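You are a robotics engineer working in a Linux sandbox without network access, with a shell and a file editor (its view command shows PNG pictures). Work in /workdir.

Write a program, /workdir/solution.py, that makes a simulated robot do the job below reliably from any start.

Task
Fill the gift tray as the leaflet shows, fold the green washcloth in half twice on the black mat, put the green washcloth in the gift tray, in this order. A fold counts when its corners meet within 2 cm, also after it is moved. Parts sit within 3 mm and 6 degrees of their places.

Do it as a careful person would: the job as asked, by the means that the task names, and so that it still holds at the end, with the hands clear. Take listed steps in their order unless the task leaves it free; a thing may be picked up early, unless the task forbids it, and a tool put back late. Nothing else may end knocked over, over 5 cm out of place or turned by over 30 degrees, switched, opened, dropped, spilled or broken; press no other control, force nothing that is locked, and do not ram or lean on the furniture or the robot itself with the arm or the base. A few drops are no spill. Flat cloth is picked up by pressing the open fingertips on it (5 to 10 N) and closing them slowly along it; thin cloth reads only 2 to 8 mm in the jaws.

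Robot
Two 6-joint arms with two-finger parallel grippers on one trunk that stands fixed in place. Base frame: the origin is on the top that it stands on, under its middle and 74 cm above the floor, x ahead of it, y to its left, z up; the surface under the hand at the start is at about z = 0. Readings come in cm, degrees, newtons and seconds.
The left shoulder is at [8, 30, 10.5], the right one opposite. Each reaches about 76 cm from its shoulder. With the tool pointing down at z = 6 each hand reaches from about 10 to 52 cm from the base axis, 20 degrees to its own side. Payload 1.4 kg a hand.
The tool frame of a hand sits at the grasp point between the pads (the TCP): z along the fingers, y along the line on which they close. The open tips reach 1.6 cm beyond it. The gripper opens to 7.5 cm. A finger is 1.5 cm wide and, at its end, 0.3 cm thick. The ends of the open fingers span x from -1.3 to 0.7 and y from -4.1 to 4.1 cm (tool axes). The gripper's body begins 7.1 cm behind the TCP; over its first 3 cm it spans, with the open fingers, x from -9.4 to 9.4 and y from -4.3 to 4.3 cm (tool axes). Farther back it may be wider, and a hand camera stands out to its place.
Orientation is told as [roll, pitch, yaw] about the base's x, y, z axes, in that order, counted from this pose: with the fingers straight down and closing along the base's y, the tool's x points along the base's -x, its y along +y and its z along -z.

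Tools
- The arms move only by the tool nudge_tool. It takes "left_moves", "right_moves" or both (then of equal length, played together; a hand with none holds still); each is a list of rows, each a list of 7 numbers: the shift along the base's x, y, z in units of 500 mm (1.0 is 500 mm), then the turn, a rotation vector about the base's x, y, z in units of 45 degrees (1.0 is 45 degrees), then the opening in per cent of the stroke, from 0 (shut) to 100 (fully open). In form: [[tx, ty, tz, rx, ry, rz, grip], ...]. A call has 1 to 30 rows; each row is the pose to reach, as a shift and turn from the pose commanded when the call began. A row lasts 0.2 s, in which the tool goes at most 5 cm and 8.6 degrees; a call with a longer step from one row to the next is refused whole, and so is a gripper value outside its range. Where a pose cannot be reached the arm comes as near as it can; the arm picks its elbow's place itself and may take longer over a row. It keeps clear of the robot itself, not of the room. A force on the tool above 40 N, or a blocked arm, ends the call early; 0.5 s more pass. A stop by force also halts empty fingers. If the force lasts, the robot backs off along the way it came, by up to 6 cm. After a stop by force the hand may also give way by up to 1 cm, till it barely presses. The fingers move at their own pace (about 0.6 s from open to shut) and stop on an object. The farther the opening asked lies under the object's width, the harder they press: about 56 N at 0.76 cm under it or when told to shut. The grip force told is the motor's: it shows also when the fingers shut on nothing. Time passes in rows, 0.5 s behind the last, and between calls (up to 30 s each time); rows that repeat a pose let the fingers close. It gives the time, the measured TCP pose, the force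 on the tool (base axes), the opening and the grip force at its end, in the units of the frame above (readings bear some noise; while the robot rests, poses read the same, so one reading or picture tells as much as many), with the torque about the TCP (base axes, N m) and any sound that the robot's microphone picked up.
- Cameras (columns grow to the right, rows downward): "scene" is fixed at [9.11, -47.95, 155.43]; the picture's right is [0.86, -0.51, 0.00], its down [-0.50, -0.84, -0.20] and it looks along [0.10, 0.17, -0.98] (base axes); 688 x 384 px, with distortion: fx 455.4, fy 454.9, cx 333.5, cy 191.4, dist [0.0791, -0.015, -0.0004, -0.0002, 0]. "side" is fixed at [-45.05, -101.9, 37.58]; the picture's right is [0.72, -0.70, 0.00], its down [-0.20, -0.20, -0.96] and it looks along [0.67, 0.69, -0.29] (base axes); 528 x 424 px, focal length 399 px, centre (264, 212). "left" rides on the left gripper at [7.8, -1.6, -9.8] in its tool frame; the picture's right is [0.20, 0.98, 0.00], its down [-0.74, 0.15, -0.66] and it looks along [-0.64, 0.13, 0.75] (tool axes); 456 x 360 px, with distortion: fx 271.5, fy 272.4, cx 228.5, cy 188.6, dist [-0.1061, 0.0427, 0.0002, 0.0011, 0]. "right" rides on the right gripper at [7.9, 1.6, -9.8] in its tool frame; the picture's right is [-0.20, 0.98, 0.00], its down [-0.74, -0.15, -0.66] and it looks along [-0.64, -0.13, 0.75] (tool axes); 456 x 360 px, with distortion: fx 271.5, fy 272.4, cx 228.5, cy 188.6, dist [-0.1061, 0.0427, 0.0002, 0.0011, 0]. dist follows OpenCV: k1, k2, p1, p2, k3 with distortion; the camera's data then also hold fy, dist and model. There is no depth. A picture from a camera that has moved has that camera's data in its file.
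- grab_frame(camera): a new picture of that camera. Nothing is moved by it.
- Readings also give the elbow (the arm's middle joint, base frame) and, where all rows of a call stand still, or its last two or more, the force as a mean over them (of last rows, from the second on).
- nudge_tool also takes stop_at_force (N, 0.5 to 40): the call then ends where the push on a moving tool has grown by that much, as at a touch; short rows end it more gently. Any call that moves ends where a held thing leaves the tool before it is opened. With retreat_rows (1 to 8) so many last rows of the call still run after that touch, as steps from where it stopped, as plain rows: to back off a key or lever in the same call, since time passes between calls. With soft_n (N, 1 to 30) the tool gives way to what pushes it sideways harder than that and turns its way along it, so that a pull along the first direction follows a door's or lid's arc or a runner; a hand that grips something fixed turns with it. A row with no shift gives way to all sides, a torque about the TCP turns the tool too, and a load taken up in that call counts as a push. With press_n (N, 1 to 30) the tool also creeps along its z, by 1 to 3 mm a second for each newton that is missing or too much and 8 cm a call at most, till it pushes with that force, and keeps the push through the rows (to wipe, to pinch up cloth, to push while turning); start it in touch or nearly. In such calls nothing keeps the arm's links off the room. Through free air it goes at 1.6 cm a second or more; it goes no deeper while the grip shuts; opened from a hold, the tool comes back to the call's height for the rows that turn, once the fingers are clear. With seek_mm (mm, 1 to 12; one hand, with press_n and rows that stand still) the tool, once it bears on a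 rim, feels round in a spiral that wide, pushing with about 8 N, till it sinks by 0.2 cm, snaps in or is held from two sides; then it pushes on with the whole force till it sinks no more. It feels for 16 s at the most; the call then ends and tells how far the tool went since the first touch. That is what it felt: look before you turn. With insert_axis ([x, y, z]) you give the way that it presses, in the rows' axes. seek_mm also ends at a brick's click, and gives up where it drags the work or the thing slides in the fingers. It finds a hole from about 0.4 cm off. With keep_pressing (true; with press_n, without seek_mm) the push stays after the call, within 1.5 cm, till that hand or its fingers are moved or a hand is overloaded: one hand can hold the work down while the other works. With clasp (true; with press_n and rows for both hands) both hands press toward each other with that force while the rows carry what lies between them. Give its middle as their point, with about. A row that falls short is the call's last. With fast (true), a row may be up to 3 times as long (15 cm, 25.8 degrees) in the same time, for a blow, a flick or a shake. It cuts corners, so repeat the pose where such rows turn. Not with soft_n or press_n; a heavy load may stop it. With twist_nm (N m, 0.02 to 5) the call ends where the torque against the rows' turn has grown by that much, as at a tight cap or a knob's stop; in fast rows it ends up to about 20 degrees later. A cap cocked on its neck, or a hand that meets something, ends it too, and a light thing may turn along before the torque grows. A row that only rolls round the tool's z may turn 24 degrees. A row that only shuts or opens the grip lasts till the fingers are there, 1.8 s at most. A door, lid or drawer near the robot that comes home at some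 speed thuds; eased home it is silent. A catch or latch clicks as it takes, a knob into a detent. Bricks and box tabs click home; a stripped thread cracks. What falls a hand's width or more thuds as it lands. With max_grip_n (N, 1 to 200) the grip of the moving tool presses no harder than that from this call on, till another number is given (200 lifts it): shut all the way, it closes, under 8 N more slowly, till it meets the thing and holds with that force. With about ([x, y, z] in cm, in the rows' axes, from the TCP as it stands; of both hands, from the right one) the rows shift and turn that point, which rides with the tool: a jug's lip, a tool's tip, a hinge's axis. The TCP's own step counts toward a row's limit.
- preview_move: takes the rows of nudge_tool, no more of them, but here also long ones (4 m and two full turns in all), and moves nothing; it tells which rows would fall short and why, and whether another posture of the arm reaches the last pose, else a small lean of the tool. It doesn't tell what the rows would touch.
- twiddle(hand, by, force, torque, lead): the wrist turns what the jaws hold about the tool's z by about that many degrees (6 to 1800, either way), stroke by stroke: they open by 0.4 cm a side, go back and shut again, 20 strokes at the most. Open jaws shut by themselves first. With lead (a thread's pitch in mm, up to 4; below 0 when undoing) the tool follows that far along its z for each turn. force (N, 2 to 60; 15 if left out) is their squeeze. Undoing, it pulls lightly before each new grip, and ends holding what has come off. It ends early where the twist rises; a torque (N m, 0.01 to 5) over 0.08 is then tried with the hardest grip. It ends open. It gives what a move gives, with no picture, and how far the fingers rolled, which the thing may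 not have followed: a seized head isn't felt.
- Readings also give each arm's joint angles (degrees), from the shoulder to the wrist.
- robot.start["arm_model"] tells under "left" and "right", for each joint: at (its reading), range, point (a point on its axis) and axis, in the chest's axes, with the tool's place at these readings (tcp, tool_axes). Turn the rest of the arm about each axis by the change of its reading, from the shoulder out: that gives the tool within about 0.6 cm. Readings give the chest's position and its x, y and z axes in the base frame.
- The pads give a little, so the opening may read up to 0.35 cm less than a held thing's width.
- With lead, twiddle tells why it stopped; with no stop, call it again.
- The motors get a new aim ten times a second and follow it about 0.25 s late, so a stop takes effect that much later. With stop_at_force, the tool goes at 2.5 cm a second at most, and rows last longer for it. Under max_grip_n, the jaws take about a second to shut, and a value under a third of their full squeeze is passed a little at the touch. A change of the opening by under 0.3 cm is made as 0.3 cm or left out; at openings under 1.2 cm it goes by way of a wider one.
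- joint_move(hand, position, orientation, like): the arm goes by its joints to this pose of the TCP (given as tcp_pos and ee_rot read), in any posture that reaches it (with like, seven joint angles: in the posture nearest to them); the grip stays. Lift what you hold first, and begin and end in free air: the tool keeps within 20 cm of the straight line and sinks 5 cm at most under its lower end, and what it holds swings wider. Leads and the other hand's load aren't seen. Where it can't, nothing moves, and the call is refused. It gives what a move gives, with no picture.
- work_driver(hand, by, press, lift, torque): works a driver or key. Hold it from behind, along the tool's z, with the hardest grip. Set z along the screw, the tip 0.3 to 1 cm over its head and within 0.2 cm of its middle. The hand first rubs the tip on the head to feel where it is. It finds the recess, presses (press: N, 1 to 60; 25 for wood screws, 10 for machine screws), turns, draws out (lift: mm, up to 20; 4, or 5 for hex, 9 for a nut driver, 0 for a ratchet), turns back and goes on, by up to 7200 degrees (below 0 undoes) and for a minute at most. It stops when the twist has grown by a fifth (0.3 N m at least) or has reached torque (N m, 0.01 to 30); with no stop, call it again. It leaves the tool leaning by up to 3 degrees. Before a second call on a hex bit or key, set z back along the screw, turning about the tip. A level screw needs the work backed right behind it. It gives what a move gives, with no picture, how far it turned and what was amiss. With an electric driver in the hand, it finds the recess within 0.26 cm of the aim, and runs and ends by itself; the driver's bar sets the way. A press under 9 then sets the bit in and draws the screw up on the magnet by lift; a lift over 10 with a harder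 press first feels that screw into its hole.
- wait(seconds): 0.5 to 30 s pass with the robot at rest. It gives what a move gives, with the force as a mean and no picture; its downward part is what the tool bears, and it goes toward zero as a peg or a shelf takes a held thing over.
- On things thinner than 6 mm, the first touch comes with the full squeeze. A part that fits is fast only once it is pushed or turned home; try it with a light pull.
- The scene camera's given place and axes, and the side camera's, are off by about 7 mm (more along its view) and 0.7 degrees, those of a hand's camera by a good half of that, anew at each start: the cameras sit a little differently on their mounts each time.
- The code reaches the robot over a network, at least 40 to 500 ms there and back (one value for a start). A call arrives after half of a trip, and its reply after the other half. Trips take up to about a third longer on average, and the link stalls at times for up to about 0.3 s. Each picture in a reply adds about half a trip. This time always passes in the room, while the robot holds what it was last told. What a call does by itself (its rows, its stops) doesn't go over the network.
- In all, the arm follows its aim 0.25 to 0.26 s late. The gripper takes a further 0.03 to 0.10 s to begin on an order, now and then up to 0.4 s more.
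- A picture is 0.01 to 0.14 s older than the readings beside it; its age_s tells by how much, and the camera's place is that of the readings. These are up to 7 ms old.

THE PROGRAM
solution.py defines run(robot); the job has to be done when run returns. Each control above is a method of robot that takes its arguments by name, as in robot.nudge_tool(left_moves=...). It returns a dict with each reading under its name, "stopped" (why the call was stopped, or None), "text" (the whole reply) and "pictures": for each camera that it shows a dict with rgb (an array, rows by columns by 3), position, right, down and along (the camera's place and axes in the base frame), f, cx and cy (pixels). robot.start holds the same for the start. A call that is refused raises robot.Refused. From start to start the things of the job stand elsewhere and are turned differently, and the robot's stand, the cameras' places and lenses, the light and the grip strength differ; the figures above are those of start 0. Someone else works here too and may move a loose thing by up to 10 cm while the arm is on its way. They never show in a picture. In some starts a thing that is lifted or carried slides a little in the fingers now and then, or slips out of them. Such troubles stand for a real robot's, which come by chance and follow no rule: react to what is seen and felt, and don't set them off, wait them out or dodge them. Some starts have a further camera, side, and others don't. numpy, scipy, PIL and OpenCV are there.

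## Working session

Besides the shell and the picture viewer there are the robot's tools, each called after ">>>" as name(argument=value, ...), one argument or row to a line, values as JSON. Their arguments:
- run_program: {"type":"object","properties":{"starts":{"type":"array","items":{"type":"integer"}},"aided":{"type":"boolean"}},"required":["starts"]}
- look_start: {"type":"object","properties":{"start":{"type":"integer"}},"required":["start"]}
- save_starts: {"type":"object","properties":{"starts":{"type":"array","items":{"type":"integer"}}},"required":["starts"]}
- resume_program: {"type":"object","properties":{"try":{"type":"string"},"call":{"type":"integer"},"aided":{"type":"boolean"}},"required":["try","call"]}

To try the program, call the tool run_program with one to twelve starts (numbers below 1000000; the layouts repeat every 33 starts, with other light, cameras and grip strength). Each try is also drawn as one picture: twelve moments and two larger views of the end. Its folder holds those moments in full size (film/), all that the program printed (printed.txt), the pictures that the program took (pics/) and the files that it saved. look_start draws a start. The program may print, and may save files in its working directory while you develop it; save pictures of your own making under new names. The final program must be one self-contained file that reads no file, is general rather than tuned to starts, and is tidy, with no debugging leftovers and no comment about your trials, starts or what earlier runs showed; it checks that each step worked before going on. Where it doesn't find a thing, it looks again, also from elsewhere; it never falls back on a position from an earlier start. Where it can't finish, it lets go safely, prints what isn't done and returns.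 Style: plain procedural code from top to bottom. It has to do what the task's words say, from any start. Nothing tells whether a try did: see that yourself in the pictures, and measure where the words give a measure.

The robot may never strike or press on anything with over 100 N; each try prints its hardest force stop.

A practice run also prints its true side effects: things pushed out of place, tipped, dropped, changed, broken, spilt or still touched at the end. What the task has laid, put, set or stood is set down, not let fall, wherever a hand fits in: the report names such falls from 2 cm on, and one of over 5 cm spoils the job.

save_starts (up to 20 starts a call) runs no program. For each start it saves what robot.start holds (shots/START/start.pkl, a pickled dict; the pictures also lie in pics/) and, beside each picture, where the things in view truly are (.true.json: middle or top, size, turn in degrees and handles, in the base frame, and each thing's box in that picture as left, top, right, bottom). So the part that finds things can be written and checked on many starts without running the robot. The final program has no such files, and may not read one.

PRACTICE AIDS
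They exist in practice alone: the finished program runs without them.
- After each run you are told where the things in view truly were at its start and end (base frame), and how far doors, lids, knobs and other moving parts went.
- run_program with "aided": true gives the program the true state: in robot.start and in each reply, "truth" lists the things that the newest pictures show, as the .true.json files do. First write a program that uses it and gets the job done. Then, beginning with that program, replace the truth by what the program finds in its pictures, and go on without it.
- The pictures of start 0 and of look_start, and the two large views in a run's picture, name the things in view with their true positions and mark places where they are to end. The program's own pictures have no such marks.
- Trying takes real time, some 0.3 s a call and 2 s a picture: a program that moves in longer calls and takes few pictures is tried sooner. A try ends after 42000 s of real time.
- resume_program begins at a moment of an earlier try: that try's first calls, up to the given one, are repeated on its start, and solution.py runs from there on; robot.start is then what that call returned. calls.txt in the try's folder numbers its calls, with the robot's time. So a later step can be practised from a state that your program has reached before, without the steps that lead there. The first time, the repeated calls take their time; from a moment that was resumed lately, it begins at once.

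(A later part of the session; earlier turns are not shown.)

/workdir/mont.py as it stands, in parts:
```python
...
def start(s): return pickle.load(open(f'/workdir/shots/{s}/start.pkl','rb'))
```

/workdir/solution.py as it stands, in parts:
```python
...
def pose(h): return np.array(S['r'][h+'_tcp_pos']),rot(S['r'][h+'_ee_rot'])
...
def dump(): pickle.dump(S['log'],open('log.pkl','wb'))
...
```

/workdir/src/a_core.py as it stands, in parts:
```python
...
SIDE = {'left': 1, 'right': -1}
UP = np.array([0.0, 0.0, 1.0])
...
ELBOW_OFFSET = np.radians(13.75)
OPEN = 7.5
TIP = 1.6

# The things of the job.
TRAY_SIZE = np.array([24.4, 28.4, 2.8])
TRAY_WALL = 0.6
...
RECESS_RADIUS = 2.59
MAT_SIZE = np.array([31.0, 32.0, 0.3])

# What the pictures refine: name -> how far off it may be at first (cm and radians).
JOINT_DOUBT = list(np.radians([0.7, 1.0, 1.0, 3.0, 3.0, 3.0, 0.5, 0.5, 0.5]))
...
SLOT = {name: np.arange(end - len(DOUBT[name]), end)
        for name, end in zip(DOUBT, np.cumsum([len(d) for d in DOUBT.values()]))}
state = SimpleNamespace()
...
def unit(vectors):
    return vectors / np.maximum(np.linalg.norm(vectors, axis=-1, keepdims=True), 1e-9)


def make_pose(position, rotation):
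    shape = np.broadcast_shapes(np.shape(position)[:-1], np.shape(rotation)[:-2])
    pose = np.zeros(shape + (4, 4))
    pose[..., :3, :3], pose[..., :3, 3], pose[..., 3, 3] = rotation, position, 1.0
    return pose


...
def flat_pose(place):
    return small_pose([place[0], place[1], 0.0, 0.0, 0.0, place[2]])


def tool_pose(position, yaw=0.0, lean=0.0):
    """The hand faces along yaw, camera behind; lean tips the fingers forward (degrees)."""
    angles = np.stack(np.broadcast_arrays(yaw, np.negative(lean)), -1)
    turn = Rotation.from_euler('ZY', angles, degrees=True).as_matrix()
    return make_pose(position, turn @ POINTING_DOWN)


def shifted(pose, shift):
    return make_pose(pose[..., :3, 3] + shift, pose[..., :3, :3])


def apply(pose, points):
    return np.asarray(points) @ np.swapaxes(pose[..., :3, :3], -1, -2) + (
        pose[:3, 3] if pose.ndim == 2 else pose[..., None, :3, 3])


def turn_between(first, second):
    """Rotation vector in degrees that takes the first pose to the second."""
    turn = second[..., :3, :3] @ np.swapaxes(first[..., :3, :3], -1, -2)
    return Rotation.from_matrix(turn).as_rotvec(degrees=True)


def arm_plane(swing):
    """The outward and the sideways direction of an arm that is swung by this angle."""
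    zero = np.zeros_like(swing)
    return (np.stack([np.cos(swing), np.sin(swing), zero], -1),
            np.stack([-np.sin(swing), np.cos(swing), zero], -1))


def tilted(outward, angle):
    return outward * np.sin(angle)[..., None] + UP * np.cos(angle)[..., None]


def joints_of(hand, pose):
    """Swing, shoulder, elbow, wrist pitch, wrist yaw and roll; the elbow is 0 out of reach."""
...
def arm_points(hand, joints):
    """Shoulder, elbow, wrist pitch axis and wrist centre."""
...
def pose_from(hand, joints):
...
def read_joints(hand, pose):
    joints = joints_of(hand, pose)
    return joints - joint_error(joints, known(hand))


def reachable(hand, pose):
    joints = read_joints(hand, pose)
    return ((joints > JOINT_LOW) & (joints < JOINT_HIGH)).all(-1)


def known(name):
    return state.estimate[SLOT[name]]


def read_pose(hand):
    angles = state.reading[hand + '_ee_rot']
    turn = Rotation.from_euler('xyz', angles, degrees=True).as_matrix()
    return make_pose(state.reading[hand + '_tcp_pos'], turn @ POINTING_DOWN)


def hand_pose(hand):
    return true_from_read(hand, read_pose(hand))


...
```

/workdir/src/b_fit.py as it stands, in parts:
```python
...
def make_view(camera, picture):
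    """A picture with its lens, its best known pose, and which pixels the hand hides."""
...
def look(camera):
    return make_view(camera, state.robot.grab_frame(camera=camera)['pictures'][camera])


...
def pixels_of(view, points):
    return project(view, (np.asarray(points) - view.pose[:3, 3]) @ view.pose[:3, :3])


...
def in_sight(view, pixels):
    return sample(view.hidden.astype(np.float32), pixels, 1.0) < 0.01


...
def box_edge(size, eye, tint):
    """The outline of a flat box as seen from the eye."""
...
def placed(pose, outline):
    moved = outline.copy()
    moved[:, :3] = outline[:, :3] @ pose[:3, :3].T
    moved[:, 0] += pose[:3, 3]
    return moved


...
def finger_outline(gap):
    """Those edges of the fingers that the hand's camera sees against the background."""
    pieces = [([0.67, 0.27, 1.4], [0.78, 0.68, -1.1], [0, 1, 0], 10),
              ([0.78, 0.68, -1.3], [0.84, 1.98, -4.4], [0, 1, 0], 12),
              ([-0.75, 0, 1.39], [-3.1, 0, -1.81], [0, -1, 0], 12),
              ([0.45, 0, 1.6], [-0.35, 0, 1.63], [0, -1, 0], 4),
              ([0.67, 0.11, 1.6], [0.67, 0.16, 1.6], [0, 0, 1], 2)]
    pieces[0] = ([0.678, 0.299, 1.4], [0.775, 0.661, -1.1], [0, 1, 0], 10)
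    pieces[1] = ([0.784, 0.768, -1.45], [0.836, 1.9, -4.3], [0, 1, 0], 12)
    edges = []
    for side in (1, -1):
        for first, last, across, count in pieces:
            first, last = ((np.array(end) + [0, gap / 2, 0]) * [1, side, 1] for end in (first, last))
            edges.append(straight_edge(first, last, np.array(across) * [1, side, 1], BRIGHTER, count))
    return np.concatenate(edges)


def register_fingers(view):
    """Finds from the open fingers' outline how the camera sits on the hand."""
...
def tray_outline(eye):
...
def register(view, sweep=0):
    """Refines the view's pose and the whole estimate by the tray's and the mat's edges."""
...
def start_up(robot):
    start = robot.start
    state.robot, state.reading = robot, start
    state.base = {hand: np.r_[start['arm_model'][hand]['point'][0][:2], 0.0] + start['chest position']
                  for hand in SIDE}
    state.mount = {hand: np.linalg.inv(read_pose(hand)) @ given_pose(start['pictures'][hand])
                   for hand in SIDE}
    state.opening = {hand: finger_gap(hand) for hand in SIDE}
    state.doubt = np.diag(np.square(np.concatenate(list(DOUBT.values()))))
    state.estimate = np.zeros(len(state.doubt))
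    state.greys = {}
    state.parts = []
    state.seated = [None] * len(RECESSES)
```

View /workdir/v/a.png

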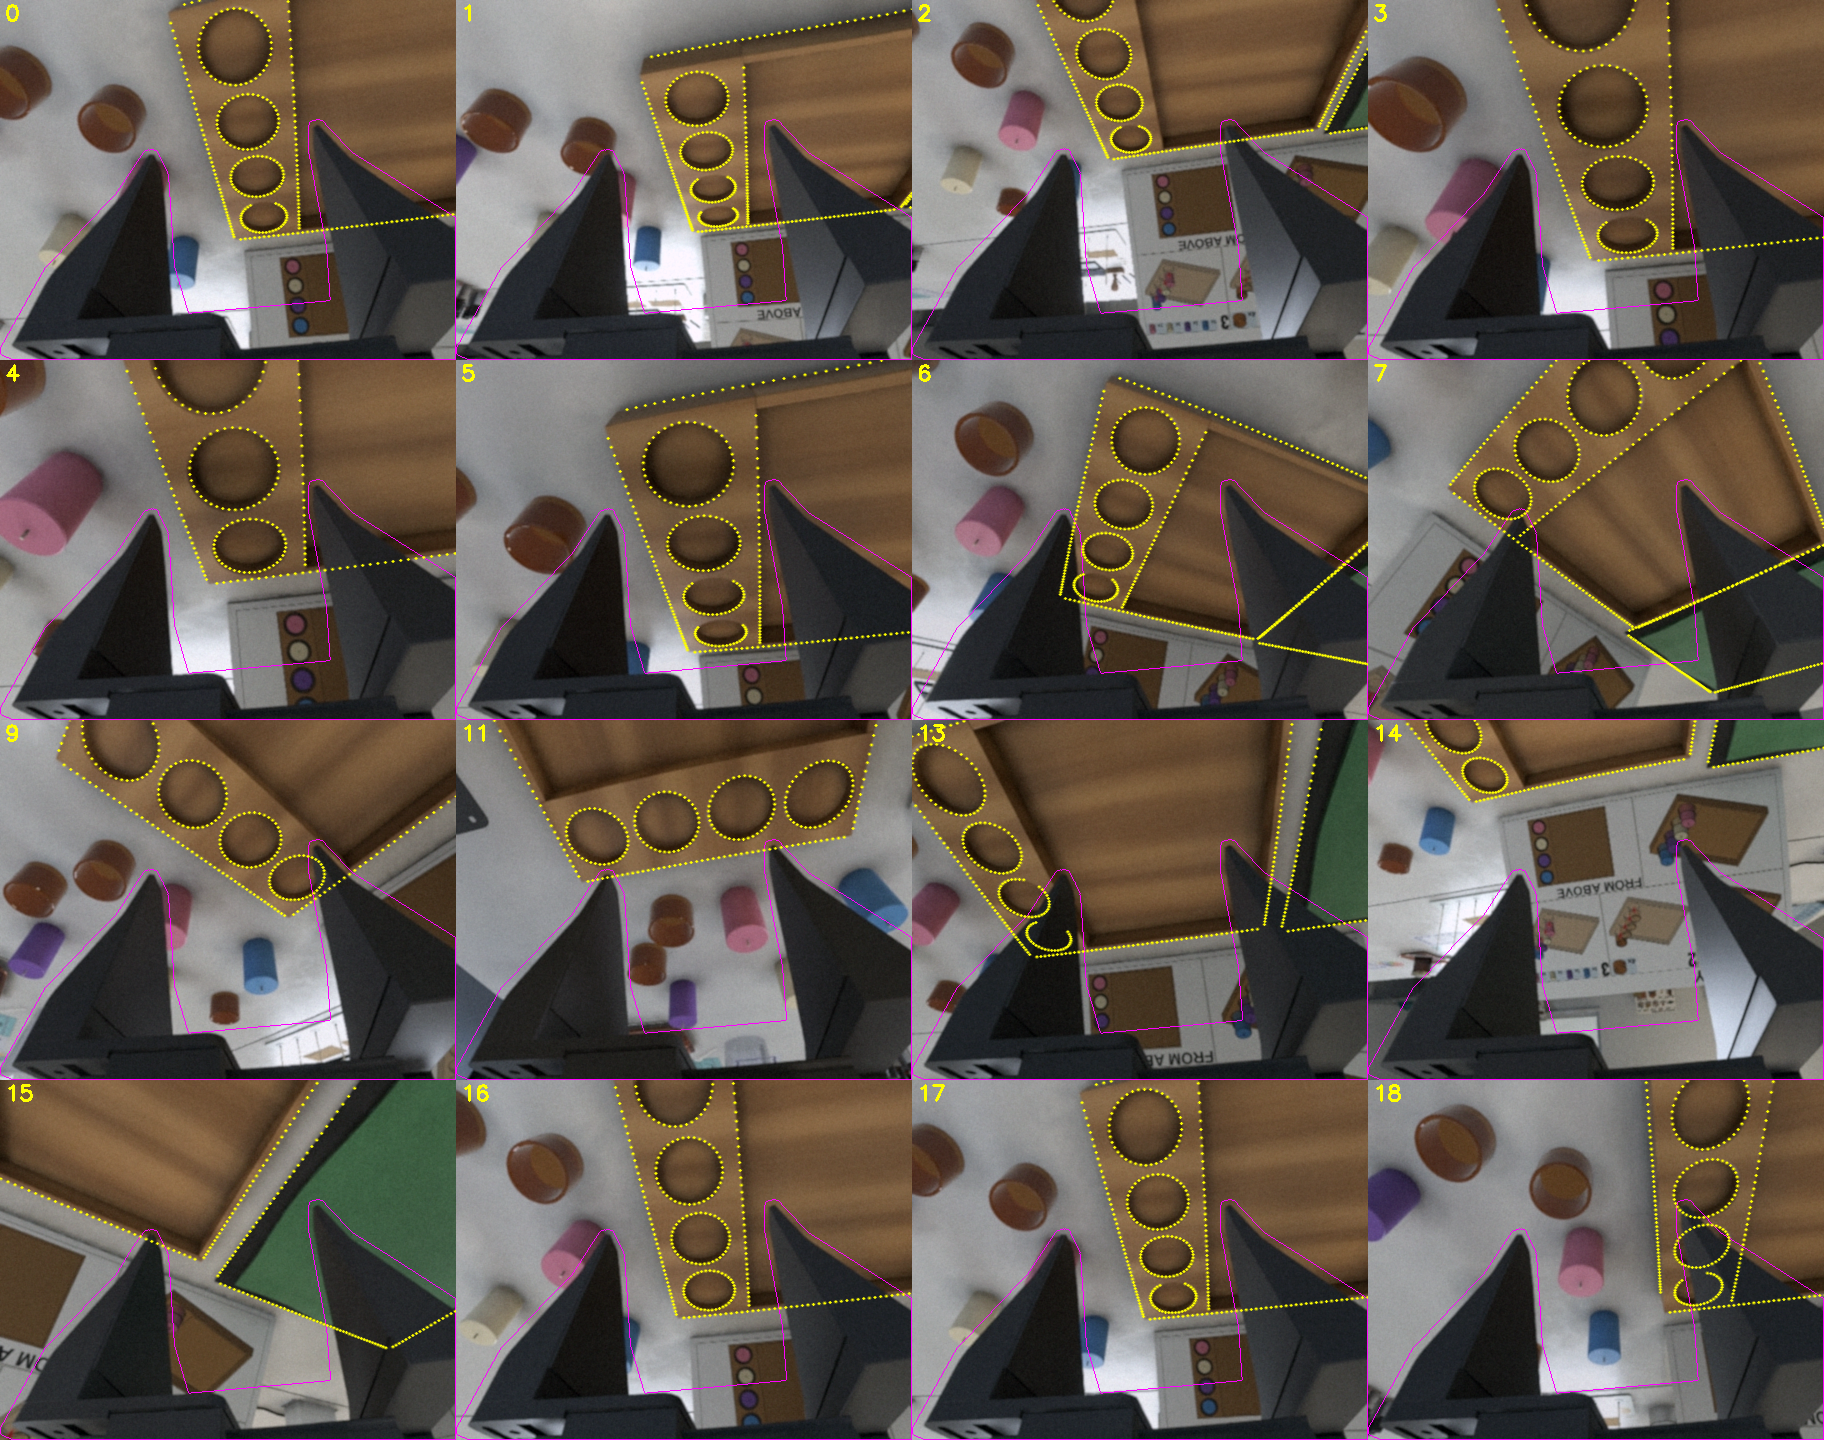

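```bash
cd /workdir && cat > src/c_motion.py <<'EOF'
# ---------------------------------------------------------------- keeping clear

def hand_balls(hand, opening):
    """The hand as balls (x, y, z, radius) in the tool's frame."""
    balls = []
    for z, back, thick in ((1.6, -0.6, 0.3), (0.4, -1.5, 0.5), (-0.8, -2.4, 0.7), (-2, -3.3, 1.0),
                           (-3.4, -5.2, 1.5), (-4.8, -9.4, 2.1), (-7, -9.4, 2.2)):
        for x in np.linspace(back, 0.8, int(2.5 - back / 1.5)):
            balls += [[x, side * (opening / 2 + y), z, 0] for side in (1, -1) for y in (0, thick)]
    balls += [[x, y, -7.6, 1.3] for x in (-8, -4.4, -1) for y in (-4, 0, 4)]
    balls += [[-4.4, 0, z, 3.3] for z in (-10, -13, -16.5)]
    camera = state.mount[hand][:3, 3]
    balls += [[*point, 0.7] for point in np.linspace([-1, 0, -11], camera, 4, endpoint=False)]
    return np.array(balls + [[*camera, 1.9]])


def to_post(points, centre, radius, height):
    out = np.linalg.norm(points[..., :2] - centre[:2], axis=-1) - radius
    above = points[..., 2] - height
    return np.hypot(np.maximum(out, 0), np.maximum(above, 0)) + np.minimum(np.maximum(out, above), 0)


def to_box(points, pose, size):
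    beyond = abs((points - pose[:3, 3]) @ pose[:3, :3]) - np.asarray(size) / 2
    return np.linalg.norm(np.maximum(beyond, 0), axis=-1) + np.minimum(beyond.max(-1), 0)


def to_rod(points, first, last, radius):
    along = (last - first)[..., None, :]
    offset = points - first[..., None, :]
    share = np.clip((offset * along).sum(-1) / (along ** 2).sum(-1), 0, 1)
    return np.linalg.norm(offset - share[..., None] * along, axis=-1) - radius


def clearance(hand, poses, opening, skip=(), load=None):
    """The least distance from the arm, and from what it holds, to the things around."""
    joints = joints_of(hand, poses)
    shoulder, elbow, wrist, centre = arm_points(hand, joints)
    balls = hand_balls(hand, opening)
    if load is not None:
        balls = np.vstack([balls, load])
    forward = tilted(arm_plane(joints[..., 0])[0], joints[..., 1:4].sum(-1) + ELBOW_OFFSET - np.pi / 2)
    arm = np.stack([centre + 6.5 * forward, wrist, (2 * wrist + elbow) / 3, (wrist + 2 * elbow) / 3], -2)
    own = apply(poses, balls[:, :3])
    points, radii = np.concatenate([own, arm], -2), np.r_[balls[:, 3], [4.2] * 4]
    away = [to_post(points, np.zeros(2), MAST_RADIUS, 150)]
    away += [to_post(points, part.foot, part.radius, part.foot[2] + part.height + part.wick)
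             for part in state.parts if part.foot is not None and not any(part is other for other in skip)]
    away += [to_box(points, *box) for name, box in obstacles().items() if name not in skip]
    itself = np.minimum(to_rod(own, shoulder, elbow, 4.0), to_post(own, state.base[hand], 5.0, 13))
    return np.minimum((np.min(away, 0) - radii).min(-1), (itself - balls[:, 3]).min(-1))


def obstacles():
    boxes = {'tray': (shifted(flat_pose(known('tray')), UP * TRAY_SIZE[2] / 2), TRAY_SIZE)}
    for hand, base in state.base.items():
        boxes[hand + ' foot'] = make_pose(base * [1, 1, 0], np.eye(3)), FOOT_SIZE
    if state.leaflet is not None:
        boxes['leaflet'] = state.leaflet, LEAFLET_SIZE
    return boxes


# ---------------------------------------------------------------- moving

def between(first, last, count):
    """Evenly spaced poses after the first, up to the last."""
    shares = np.arange(1, count + 1)[:, None] / count
    turns = Rotation.from_rotvec(shares * turn_between(first, last), degrees=True).as_matrix()
    return make_pose(first[:3, 3] + shares * (last[:3, 3] - first[:3, 3]), turns @ first[:3, :3])


def eased(hand, poses):
    """The poses, tipped outward or inward by as little as brings them within reach."""
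    poses = np.array(poses)
    leans = np.radians(sorted(np.arange(-30, 70), key=abs))
    for k in np.flatnonzero(~reachable(hand, poses)):
        sideways = arm_plane(joints_of(hand, poses[k])[0])[1]
        turns = Rotation.from_rotvec(-leans[:, None] * sideways).as_matrix()
        options = make_pose(poses[k, :3, 3], turns @ poses[k, :3, :3])
        poses[k] = options[reachable(hand, options).argmax()]
    return poses


def follow(paths, opening=None, step=3.5, hold=0, **options):
    """Moves the hands together through their lists of poses; returns why it stopped, if so."""
    reads = {hand: np.concatenate([[read_pose(hand)], pose_from(hand, read_joints(hand, np.array(path)))])
             for hand, path in paths.items()}
    sizes = np.max([np.maximum(np.linalg.norm(np.diff(read[:, :3, 3], axis=0), axis=1) / step,
                               np.linalg.norm(turn_between(read[:-1], read[1:]), axis=1) / 7.5)
                    for read in reads.values()], 0)
    counts = np.maximum(np.ceil(sizes), 1).astype(int)
    dense = {hand: np.concatenate([read[:1]] + [between(*leg) for leg in zip(read, read[1:], counts)]
                                  + [read[-1:]] * hold) for hand, read in reads.items()}
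    if opening is not None:
        state.opening.update({hand: opening for hand in paths})
    for first in range(0, counts.sum() + hold, 30):
        rows = {hand: rows_for(poses[first], poses[first + 1:first + 31], state.opening[hand])
                for hand, poses in dense.items()}
        if nudge(rows, **options):
            break
    return state.reading['stopped']


def rows_for(origin, poses, openings):
    grips = np.clip(np.broadcast_to(openings, len(poses)) / OPEN * 100, 0, 100)
    return np.column_stack([(poses[:, :3, 3] - origin[:3, 3]) / 50, turn_between(origin, poses) / 45, grips])


def nudge(rows, **options):
    moves = {hand + '_moves': np.round(table, 5).tolist() for hand, table in rows.items()}
    state.reading = state.robot.nudge_tool(**moves, **options)
    return state.reading['stopped']


def grip(hands, openings, **options):
    """Works the fingers through these openings while the hands stand still."""
    state.opening.update({hand: openings[-1] for hand in hands})
    still = np.tile(np.eye(4), (len(openings), 1, 1))
    return nudge({hand: rows_for(np.eye(4), still, np.array(openings)) for hand in hands}, **options)


def nudge_by(hand, shift, **options):
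    return follow({hand: [shifted(hand_pose(hand), shift)]}, **options)


def swing_path(hand, first, last, height):
    """Up to this height, round the arm's base, and down to the last pose."""
    raised = eased(hand, [shifted(pose, UP * max(height - pose[2, 3], 0)) for pose in (first, last)])
    joints = joints_of(hand, raised)
    offsets = raised[:, :3, 3] - state.base[hand]
    polar = np.column_stack([np.hypot(offsets[:, 0], offsets[:, 1]),
                             np.arctan2(offsets[:, 1], offsets[:, 0]), raised[:, 2, 3]])
    radius, angle, level = np.linspace(*polar, 61).T
    places = (state.base[hand] + radius[:, None] * arm_plane(angle)[0]) * [1, 1, 0] + level[:, None] * UP
    across = make_pose(places, pose_from(hand, np.linspace(*joints, 61))[:, :3, :3])
    legs = [np.concatenate([[first], between(first, raised[0], 15)]), across,
            np.concatenate([raised[1:], between(raised[1], last, 15)])]
    return [eased(hand, leg) for leg in legs]


def thinned(leg):
    """As few of a fine path's poses as make rows of a brisk length."""
    lengths = np.maximum(np.linalg.norm(np.diff(leg[:, :3, 3], axis=0), axis=1) / 3.0,
                         np.linalg.norm(turn_between(leg[:-1], leg[1:]), axis=1) / 6.3)
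    gone = np.r_[0, np.cumsum(lengths)]
    marks = np.linspace(0, gone[-1], int(np.ceil(gone[-1] - 0.02)) + 1)[1:]
    return list(leg[abs(gone - marks[:, None]).argmin(1)])


def plan_travel(hand, goal, skip=(), load=None):
    """A way to the goal at the lowest height that keeps clear of everything."""
    here, opening = hand_pose(hand), state.opening[hand]
    ends = clearance(hand, np.array([here, goal]), opening, skip, load)
    best_room, best = -np.inf, None
    for height in np.arange(min(here[2, 3], goal[2, 3]), 26, 1.5):
        up, across, down = legs = swing_path(hand, here, goal, height)
        room = min(clearance(hand, up, opening, skip, load).min() - min(ends[0] - 0.3, 1.0),
                   clearance(hand, across, opening, skip, load).min() - min(ends.min() + 1.0, 1.8),
                   clearance(hand, down, opening, skip, load).min() - min(ends[1] - 0.3, 1.0))
        if room > best_room + 0.05:
            best_room, best = room, legs
        if room >= 0:
            break
    up, across, down = (thinned(leg) for leg in best)
    return up + up[-1:] + across + (across[-1:] if down else []) + down + [goal]


def travel(goals, opening=None, skip=(), load=None):
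    """Takes one or both hands through free air to their goals."""
    if opening is not None:
        state.opening.update({hand: opening for hand in goals})
    paths = {hand: plan_travel(hand, goal, skip, load) for hand, goal in goals.items()}
    length = max(len(path) for path in paths.values())
    return follow({hand: path + path[-1:] * (length - len(path)) for hand, path in paths.items()})


def heading(hand, point):
    """Yaw in degrees of the way from the arm's base to the point."""
    offset = np.asarray(point)[..., :2] - state.base[hand][:2]
    return np.degrees(np.arctan2(offset[..., 1], offset[..., 0]))


EOF
python3 - <<'EOF'
import re
p='/workdir/src/a_core.py'; s=open(p).read()
s=s.replace("TIP = 1.6\n","TIP = 1.6\nMAST_RADIUS = 4.8\nFOOT_SIZE = np.array([7.5, 20.5, 4.0])\n")
s=s.replace("MAT_SIZE = np.array([31.0, 32.0, 0.3])\n","MAT_SIZE = np.array([31.0, 32.0, 0.3])\nLEAFLET_SIZE = np.array([1.0, 43.0, 32.0])\n")
open(p,'w').write(s)
p='/workdir/src/b_fit.py'; s=open(p).read()
s=s.replace("    state.parts = []\n","    state.parts, state.leaflet = [], None\n")
s=s.replace("""    pieces = [([0.67, 0.27, 1.4], [0.78, 0.68, -1.1], [0, 1, 0], 10),
              ([0.78, 0.68, -1.3], [0.84, 1.98, -4.4], [0, 1, 0], 12),""","""    pieces = [([0.678, 0.299, 1.4], [0.775, 0.661, -1.1], [0, 1, 0], 10),
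              ([0.784, 0.768, -1.45], [0.836, 1.9, -4.3], [0, 1, 0], 12),""")
s=re.sub(r"    pieces\[\d\] = .*\n","",s)
open(p,'w').write(s)
EOF
cat > src/dev.py <<'EOF'
# ======================= development wrapper (not part of the final program)
import os, pickle, builtins, traceback, time as _time
np.set_printoptions(precision=2, suppress=True, linewidth=220)
_out = open('out.txt', 'w')
def log(*a): builtins.print(*a, file=_out, flush=True)
def print(*a, **k): log('PRINT', *a); builtins.print(*a, **k)
START = int(os.getcwd().split('start')[-1].split('_')[0]) if 'start' in os.getcwd() else 0
LOG = []; TRUTH = {}; TAG = ['']
def true(name): return TRUTH.get(name, [])
def snapshot(): return {k: pickle.loads(pickle.dumps(v)) for k, v in vars(state).items() if k not in ('robot', 'greys', 'reading', 'views')}
class Spy:
    def __init__(s, robot):
        s.robot = robot; s.start = robot.start; s.n = 0; s.last = s.lean(robot.start); s.see(robot.start)
        LOG.append(dict(kind='start', start={k: v for k, v in robot.start.items()}))
    def lean(s, r): return {k: v for k, v in r.items() if k not in ('pictures', 'truth', 'text', 'arm_model')}
    def see(s, r):
        if r.get('truth'):
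            for n in {t['name'] for t in r['truth']}: TRUTH[n] = [t for t in r['truth'] if t['name'] == n]
    def __getattr__(s, name):
        if name == 'Refused': return s.robot.Refused
        def call(**k):
            t = _time.time(); r = getattr(s.robot, name)(**k); s.n += 1; s.see(r)
            if name == 'grab_frame':
                import inspect
                who = '<'.join(f.function for f in inspect.stack(0)[1:5] if f.function not in ('look', 'call'))
                LOG.append(dict(kind='pic', n=s.n, cam=k['camera'], tag=TAG[0], who=who, pic=r['pictures'][k['camera']], truth=r.get('truth'), r=s.last, state=snapshot()))
                log(f"#{s.n} pic {k['camera']} {who}")
            elif name != 'preview_move':
                s.last = s.lean(r); hs = [h for h in SIDE if h + '_moves' in k] or list(SIDE)
                extra = r['text'].split('chest axes')[-1].split('\n', 1)[-1].replace('\n', ' ')[:260]
                n = len(k.get(hs[0] + '_moves', []))
                LOG.append(dict(kind='move', n=s.n, args=k, r=s.last, extra=extra))
                log(f"#{s.n} t={r['time_s']} {n}r {_time.time()-t:.0f}s", {a: b for a, b in k.items() if 'moves' not in a} or '', *[f"| {h[0]} {r[h+'_tcp_pos']} {r[h+'_ee_rot']} F{r[h+'_force']} g{r[h+'_finger_gap']}" for h in hs], r['stopped'] or '', extra)
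            return r
        return call
def run(robot):
    try: MAIN(Spy(robot))
    except Exception: log(traceback.format_exc()); builtins.print('EXC', traceback.format_exc()[-300:])
    finally: pickle.dump(LOG, open('log.pkl', 'wb'))
EOF
cat > build.sh <<'EOF'
#!/bin/bash
# build.sh            -> final program;  build.sh dev [exp.py] -> with logging wrapper
cd /workdir
if [ -z "$1" ]; then cat src/[a-z]_*.py > solution.py
else (cat src/[a-z]_*.py; echo; echo "MAIN = globals().get('run')"; cat src/dev.py; [ -n "$2" ] && cat src/$2) > solution.py; fi
python3 -m py_compile solution.py && echo built $(wc -l < solution.py) lines
EOF
chmod +x build.sh
cat > src/x1.py <<'EOF'
def dev_setup(robot):
    start_up(robot)
    for h in SIDE: register_fingers(make_view(h, robot.start['pictures'][h]))
    dy = 30 if START % 33 in (13, 19, 24) else 0
    state.estimate[SLOT['tray']] = [28.8, -32 + dy, 0]; state.estimate[SLOT['mat']] = [29.8, 1.5 + dy, 0]
    u = unit(np.array([17, 0, 26.5])); state.leaflet = make_pose(np.array([55.7, -25 + dy, 13.3]), np.column_stack([np.cross([0, 1, 0], u), [0, 1, 0], u]))
    return dy
def MAIN(robot):
    dy = dev_setup(robot); rng = np.random.default_rng(START)
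    for t in true('votive glass') + sum([true(c + ' votive candle') for c in ('blue', 'purple', 'cream', 'pink')], []):
        state.parts.append(SimpleNamespace(foot=np.r_[t['centre'][:2], 0], radius=t['size'][0] / 2, height=t['size'][2], wick=0))
    first = True
    for k in range(22):
        goals = {}
        for h in SIDE:
            for _ in range(3000):
                y = rng.uniform(-62, -8) if h == 'right' else rng.uniform(16, 40)
                if k >= 16: y = rng.uniform(-62, -30) if h == 'right' else rng.uniform(-8, 20)
                elif k >= 12: y = rng.uniform(-15, 15) if h == 'right' else rng.uniform(40, 50)
                if dy: y = (rng.uniform(-40, 10) if h == 'right' else rng.uniform(36, 55))
                p = np.array([rng.uniform(14, 48), y, rng.uniform(6, 22)])
                g = tool_pose(p, heading(h, p) + rng.uniform(-90, 90), rng.uniform(-10, 35))
                if not reachable(h, g) or clearance(h, g, 7.5) < 3.5 or (p[1] < dy - 46 and p[2] < 12) or apply(g, state.mount[h][:3, 3])[2] < 9: continue
                v = make_view(h, robot.start['pictures'][h]); v.pose = g @ state.mount[h]
                pts = np.vstack([placed(flat_pose(known('tray')), tray_outline(np.zeros(3)))[:, 0], placed(flat_pose(known('mat')), box_edge(MAT_SIZE, np.zeros(3), UP))[:, 0]])
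                if in_sight(v, pixels_of(v, pts)).sum() > (110 if h == 'right' else 75): goals[h] = g; break
        travel(goals, OPEN)
        for h in goals:
            v = look(h); ok = register(v, sweep=45 if k < 2 else 0)
            log(h, ok, v.fit.count, round(v.fit.share, 2), 'miss', hand_pose(h)[:3, 3] - goals[h][:3, 3], turn_between(goals[h], hand_pose(h)))
EOF
./build.sh dev x1.py
```

```text
built 760 lines
```

>>> run_program(
  starts=[0,1,2,3,4,13],
  aided=true,
)

```text
start 0: the program ran to its end; ended at 99 s after 68 calls; force stops 0; side effects: none; picture: runs/006_start0/film.png
truly, at the start (base frame, cm): votive glass middle [7.7, -47.7, 1.8], turned 134.0 degrees; pink votive candle middle [33.8, -69.8, 3.4], turned -14.0 degrees; votive glass middle [26.7, -51.7, 1.8], turned -12.0 degrees; cream votive candle middle [0.6, -60.6, 3.4], turned -79.0 degrees; votive glass middle [47.1, -71.1, 1.8], turned 94.0 degrees; purple votive candle middle [42.2, -52.3, 3.4], turned -54.0 degrees; votive glass middle [55.6, -55.0, 1.8], turned 164.0 degrees; blue votive candle middle [17.2, -70.5, 3.4], turned 107.0 degrees; green washcloth middle [29.9, 1.4, 0.6], its own corners [[14.9, 15.6, 0.6], [15.6, -12.5, 0.6], [44.0, -12.3, 0.6], [43.3, 15.8, 0.6]], 100% lying open; black mat top [29.8, 1.5, 0.3], turned -90.0 degrees; gift tray top [28.8, -28.4, 0.6], turned -90.0 degrees; probe thermometer middle [9.4, -80.0, 0.9], turned 0.0 degrees; jar lid middle [12.2, -88.8, 8.4], turned -150.0 degrees; candle jar middle [12.2, -88.8, 4.5], turned -150.0 degrees; gift tray middle [28.8, -32.0, 1.4], turned -90.0 degrees; copper tray middle [9.5, -89.5, 0.7], turned -88.0 degrees
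truly, at the end (base frame, cm): votive glass middle [7.7, -47.7, 1.8], turned 134.0 degrees; pink votive candle middle [33.8, -69.8, 3.4], turned -14.0 degrees; votive glass middle [26.7, -51.7, 1.8], turned -12.0 degrees; cream votive candle middle [0.6, -60.6, 3.4], turned -79.0 degrees; votive glass middle [47.1, -71.1, 1.8], turned 94.0 degrees; purple votive candle middle [42.2, -52.3, 3.4], turned -54.0 degrees; votive glass middle [55.6, -55.0, 1.8], turned 164.0 degrees; blue votive candle middle [17.2, -70.5, 3.4], turned 107.0 degrees; green washcloth middle [29.9, 1.4, 0.6], its own corners [[14.9, 15.6, 0.6], [15.6, -12.5, 0.6], [44.0, -12.3, 0.6], [43.3, 15.8, 0.6]], 100% lying open; black mat top [29.8, 1.5, 0.3], turned -90.0 degrees; gift tray top [28.8, -28.4, 0.6], turned -90.0 degrees; gift tray middle [28.8, -32.0, 1.4], turned -90.0 degrees; leaflet middle [56.3, -24.7, 13.3], turned -91.0 degrees; hot plate cord middle [79.4, 14.6, 0.8]; hot plate plug middle [76.2, 23.0, 6.2], turned 90.0 degrees; probe thermometer middle [9.4, -80.0, 0.9], turned 0.0 degrees

start 1: the program ran to its end; ended at 98 s after 67 calls; force stops 0; side effects: none; picture: runs/006_start1/film.png
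truly, at the start (base frame, cm): votive glass middle [18.6, -61.1, 1.8], turned -178.0 degrees; pink votive candle middle [31.1, -53.9, 3.4], turned 78.0 degrees; votive glass middle [23.5, -53.9, 1.8], turned -2.0 degrees; cream votive candle middle [37.6, -67.9, 3.4], turned 59.0 degrees; votive glass middle [4.7, -63.2, 1.8], turned 134.0 degrees; purple votive candle middle [21.5, -70.1, 3.4], turned 135.0 degrees; votive glass middle [49.9, -67.6, 1.8], turned 126.0 degrees; blue votive candle middle [44.4, -54.1, 3.4], turned 150.0 degrees; green washcloth middle [29.9, 1.4, 0.6], its own corners [[14.9, 15.6, 0.6], [15.6, -12.5, 0.6], [44.0, -12.3, 0.6], [43.3, 15.8, 0.6]], 100% lying open; black mat top [29.8, 1.5, 0.3], turned -90.0 degrees; gift tray top [28.8, -28.4, 0.6], turned -90.0 degrees; probe thermometer middle [9.4, -80.0, 0.9], turned 0.0 degrees; jar lid middle [12.2, -88.8, 8.4], turned -150.0 degrees; candle jar middle [12.2, -88.8, 4.5], turned -150.0 degrees; copper tray middle [9.5, -89.5, 0.7], turned -88.0 degrees; plastic beaker middle [4.9, -90.0, 3.5], turned -58.0 degrees
truly, at the end (base frame, cm): votive glass middle [18.6, -61.1, 1.8], turned -178.0 degrees; pink votive candle middle [31.1, -53.9, 3.4], turned 78.0 degrees; votive glass middle [23.5, -53.9, 1.8], turned -2.0 degrees; cream votive candle middle [37.6, -67.9, 3.4], turned 59.0 degrees; votive glass middle [4.7, -63.2, 1.8], turned 134.0 degrees; purple votive candle middle [21.5, -70.1, 3.4], turned 135.0 degrees; votive glass middle [49.9, -67.6, 1.8], turned 126.0 degrees; blue votive candle middle [44.4, -54.1, 3.4], turned 150.0 degrees; green washcloth middle [29.9, 1.4, 0.6], its own corners [[14.9, 15.6, 0.6], [15.6, -12.5, 0.6], [44.0, -12.3, 0.6], [43.3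, 15.8, 0.6]], 100% lying open; black mat top [29.8, 1.5, 0.3], turned -90.0 degrees; gift tray top [28.8, -28.4, 0.6], turned -90.0 degrees; gift tray middle [28.8, -32.0, 1.4], turned -90.0 degrees; probe thermometer middle [9.4, -80.0, 0.9], turned 0.0 degrees; leaflet middle [56.7, -25.0, 13.3], turned -90.0 degrees; jar lid middle [12.2, -88.8, 8.4], turned -150.0 degrees; candle jar middle [12.2, -88.8, 4.5], turned -150.0 degrees

start 2: the program ran to its end; ended at 97 s after 66 calls; force stops 0; side effects: none; picture: runs/006_start2/film.png
truly, at the start (base frame, cm): votive glass middle [9.1, -58.2, 1.8], turned 98.0 degrees; pink votive candle middle [1.6, -66.6, 3.4], turned 9.0 degrees; votive glass middle [25.5, -62.6, 1.8], turned -44.0 degrees; cream votive candle middle [17.4, -52.9, 3.4], turned 138.0 degrees; votive glass middle [48.6, -56.4, 1.8], turned -52.0 degrees; purple votive candle middle [42.6, -66.8, 3.4], turned -61.0 degrees; votive glass middle [38.4, -51.4, 1.8], turned 173.0 degrees; blue votive candle middle [29.7, -54.4, 3.4], turned 44.0 degrees; green washcloth middle [29.9, 1.4, 0.6], its own corners [[14.9, 15.6, 0.6], [15.6, -12.5, 0.6], [44.0, -12.3, 0.6], [43.3, 15.8, 0.6]], 100% lying open; black mat top [29.8, 1.5, 0.3], turned -90.0 degrees; gift tray top [28.8, -28.4, 0.6], turned -90.0 degrees; probe thermometer middle [9.4, -80.0, 0.9], turned 0.0 degrees; jar lid middle [12.2, -88.8, 8.4], turned -150.0 degrees; candle jar middle [12.2, -88.8, 4.5], turned -150.0 degrees; copper tray middle [9.5, -89.5, 0.7], turned -88.0 degrees; plastic beaker middle [4.9, -90.0, 3.5], turned -58.0 degrees
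truly, at the end (base frame, cm): votive glass middle [9.1, -58.2, 1.8], turned 98.0 degrees; pink votive candle middle [1.6, -66.6, 3.4], turned 9.0 degrees; votive glass middle [25.5, -62.6, 1.8], turned -44.0 degrees; cream votive candle middle [17.4, -52.9, 3.4], turned 138.0 degrees; votive glass middle [48.6, -56.4, 1.8], turned -52.0 degrees; purple votive candle middle [42.6, -66.8, 3.4], turned -61.0 degrees; votive glass middle [38.4, -51.4, 1.8], turned 173.0 degrees; blue votive candle middle [29.7, -54.4, 3.4], turned 44.0 degrees; green washcloth middle [29.9, 1.4, 0.6], its own corners [[14.9, 15.6, 0.6], [15.6, -12.5, 0.6], [44.0, -12.3, 0.6], [43.3, 15.8, 0.6]], 100% lying open; black mat top [29.8, 1.5, 0.3], turned -90.0 degrees; gift tray top [28.8, -28.4, 0.6], turned -90.0 degrees; gift tray middle [28.8, -32.0, 1.4], turned -90.0 degrees; leaflet middle [56.7, -25.0, 13.3], turned -90.0 degrees; candle lid middle [72.8, -39.0, 8.2], turned 110.0 degrees; waxed wick middle [72.0, -55.9, 6.5], turned 90.0 degrees; waxed wick middle [72.0, -60.7, 6.5], turned 90.0 degrees

start 3: the program ran to its end; ended at 88 s after 66 calls; force stops 0; side effects: none; picture: runs/006_start3/film.png
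truly, at the start (base frame, cm): votive glass middle [23.8, -60.1, 1.8], turned -84.0 degrees; pink votive candle middle [26.3, -72.8, 3.4], turned 73.0 degrees; votive glass middle [16.4, -54.8, 1.8], turned -17.0 degrees; cream votive candle middle [4.7, -43.8, 3.4], turned -159.0 degrees; votive glass middle [38.2, -68.9, 1.8], turned -93.0 degrees; purple votive candle middle [31.1, -50.9, 3.4], turned 126.0 degrees; votive glass middle [59.6, -54.2, 1.8], turned -100.0 degrees; blue votive candle middle [13.4, -63.0, 3.4], turned 2.0 degrees; green washcloth middle [29.9, 1.4, 0.6], its own corners [[14.9, 15.6, 0.6], [15.6, -12.5, 0.6], [44.0, -12.3, 0.6], [43.3, 15.8, 0.6]], 100% lying open; black mat top [29.8, 1.5, 0.3], turned -90.0 degrees; gift tray top [28.8, -28.4, 0.6], turned -90.0 degrees; gift tray middle [28.8, -32.0, 1.4], turned -90.0 degrees; leaflet middle [56.7, -25.0, 13.3], turned -90.0 degrees; candle lid middle [72.8, -39.0, 8.2], turned 110.0 degrees; finished candle middle [72.8, -39.0, 4.3], turned 110.0 degrees; waxed wick middle [72.0, -55.9, 6.5], turned 90.0 degrees
truly, at the end (base frame, cm): votive glass middle [23.8, -60.1, 1.8], turned -84.0 degrees; pink votive candle middle [26.3, -72.8, 3.4], turned 73.0 degrees; votive glass middle [16.4, -54.8, 1.8], turned -17.0 degrees; cream votive candle middle [4.7, -43.8, 3.4], turned -159.0 degrees; votive glass middle [38.2, -68.9, 1.8], turned -93.0 degrees; purple votive candle middle [31.1, -50.9, 3.4], turned 126.0 degrees; votive glass middle [59.6, -54.2, 1.8], turned -100.0 degrees; blue votive candle middle [13.4, -63.0, 3.4], turned 2.0 degrees; green washcloth middle [29.9, 1.4, 0.6], its own corners [[14.9, 15.6, 0.6], [15.6, -12.5, 0.6], [44.0, -12.3, 0.6], [43.3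, 15.8, 0.6]], 100% lying open; black mat top [29.8, 1.5, 0.3], turned -90.0 degrees; gift tray top [28.8, -28.4, 0.6], turned -90.0 degrees; gift tray middle [28.8, -32.0, 1.4], turned -90.0 degrees; leaflet middle [56.7, -25.0, 13.3], turned -90.0 degrees; candle lid middle [72.8, -39.0, 8.2], turned 110.0 degrees; finished candle middle [72.8, -39.0, 4.3], turned 110.0 degrees; waxed wick middle [72.0, -55.9, 6.5], turned 90.0 degrees

start 4: the program ran to its end; ended at 115 s after 66 calls; force stops 0; side effects: none; picture: runs/006_start4/film.png
truly, at the start (base frame, cm): votive glass middle [38.4, -58.1, 1.8], turned 178.0 degrees; pink votive candle middle [18.3, -58.5, 3.4], turned -116.0 degrees; votive glass middle [27.6, -54.5, 1.8], turned 91.0 degrees; cream votive candle middle [10.5, -67.3, 3.4], turned 68.0 degrees; votive glass middle [32.3, -68.3, 1.8], turned -134.0 degrees; purple votive candle middle [0.5, -45.8, 3.4], turned 48.0 degrees; votive glass middle [49.9, -64.0, 1.8], turned 133.0 degrees; blue votive candle middle [46.8, -55.6, 3.4], turned -12.0 degrees; green washcloth middle [29.9, 1.4, 0.6], its own corners [[14.9, 15.6, 0.6], [15.6, -12.5, 0.6], [44.0, -12.3, 0.6], [43.3, 15.8, 0.6]], 100% lying open; black mat top [29.8, 1.5, 0.3], turned -90.0 degrees; gift tray top [28.8, -28.4, 0.6], turned -90.0 degrees; probe thermometer middle [9.4, -80.0, 0.9], turned 0.0 degrees; jar lid middle [12.2, -88.8, 8.4], turned -150.0 degrees; candle jar middle [12.2, -88.8, 4.5], turned -150.0 degrees; gift tray middle [28.8, -32.0, 1.4], turned -90.0 degrees; copper tray middle [9.5, -89.5, 0.7], turned -88.0 degrees
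truly, at the end (base frame, cm): votive glass middle [38.4, -58.1, 1.8], turned 178.0 degrees; pink votive candle middle [18.3, -58.5, 3.4], turned -116.0 degrees; votive glass middle [27.6, -54.5, 1.8], turned 91.0 degrees; cream votive candle middle [10.5, -67.3, 3.4], turned 68.0 degrees; votive glass middle [32.3, -68.3, 1.8], turned -134.0 degrees; purple votive candle middle [0.5, -45.8, 3.4], turned 48.0 degrees; votive glass middle [49.9, -64.0, 1.8], turned 133.0 degrees; blue votive candle middle [46.8, -55.6, 3.4], turned -12.0 degrees; green washcloth middle [29.9, 1.4, 0.6], its own corners [[14.9, 15.6, 0.6], [15.6, -12.5, 0.6], [44.0, -12.3, 0.6], [43.3, 15.8, 0.6]], 100% lying open; black mat top [29.8, 1.5, 0.3], turned -90.0 degrees; gift tray top [28.8, -28.4, 0.6], turned -90.0 degrees; gift tray middle [28.8, -32.0, 1.4], turned -90.0 degrees; leaflet middle [56.7, -25.0, 13.3], turned -90.0 degrees; probe thermometer middle [9.4, -80.0, 0.9], turned 0.0 degrees

start 13: the program ran to its end; ended at 78 s after 66 calls; force stops 0; side effects: none; picture: runs/006_start13/film.png
truly, at the start (base frame, cm): votive glass middle [11.4, -13.8, 1.8], turned 115.0 degrees; pink votive candle middle [21.2, -30.0, 3.4], turned 126.0 degrees; votive glass middle [27.4, -20.6, 1.8], turned 86.0 degrees; cream votive candle middle [40.4, -20.9, 3.4], turned -73.0 degrees; votive glass middle [54.9, -22.4, 1.8], turned 16.0 degrees; purple votive candle middle [33.2, -41.9, 3.4], turned 178.0 degrees; votive glass middle [31.2, -30.9, 1.8], turned 52.0 degrees; blue votive candle middle [22.0, -37.7, 3.4], turned 178.0 degrees; green washcloth middle [29.9, 31.4, 0.6], its own corners [[14.9, 45.6, 0.6], [15.6, 17.5, 0.6], [44.0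, 17.7, 0.6], [43.3, 45.8, 0.6]], 100% lying open; black mat top [29.8, 31.5, 0.3], turned -90.0 degrees; gift tray top [28.8, 1.6, 0.6], turned -90.0 degrees; leaflet middle [56.3, 6.6, 13.3], turned -91.0 degrees; gift tray middle [28.8, -2.0, 1.4], turned -90.0 degrees; waxed wick middle [72.0, -30.7, 6.5], turned 90.0 degrees; waxed wick middle [72.0, -25.9, 6.5], turned 90.0 degrees; waxed wick middle [72.0, -35.5, 6.5], turned 90.0 degrees
truly, at the end (base frame, cm): votive glass middle [11.4, -13.8, 1.8], turned 115.0 degrees; pink votive candle middle [21.2, -30.0, 3.4], turned 126.0 degrees; votive glass middle [27.4, -20.6, 1.8], turned 86.0 degrees; cream votive candle middle [41.7, -26.1, 3.4], turned -73.0 degrees; votive glass middle [54.9, -22.4, 1.8], turned 16.0 degrees; purple votive candle middle [33.2, -41.9, 3.4], turned 178.0 degrees; votive glass middle [31.2, -30.9, 1.8], turned 52.0 degrees; blue votive candle middle [22.0, -37.7, 3.4], turned 178.0 degrees; green washcloth middle [29.9, 31.4, 0.6], its own corners [[14.9, 45.6, 0.6], [15.6, 17.5, 0.6], [44.0, 17.7, 0.6], [43.3, 45.8, 0.6]], 100% lying open; black mat top [29.8, 31.5, 0.3], turned -90.0 degrees; gift tray top [28.8, 1.6, 0.6], turned -90.0 degrees; gift tray middle [28.8, -2.0, 1.4], turned -90.0 degrees; leaflet middle [56.3, 6.6, 13.3], turned -91.0 degrees; candle lid middle [72.8, -9.0, 8.2], turned 110.0 degrees; finished candle middle [72.8, -9.0, 4.3], turned 110.0 degrees; waxed wick middle [72.0, -25.9, 6.5], turned 90.0 degrees
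```

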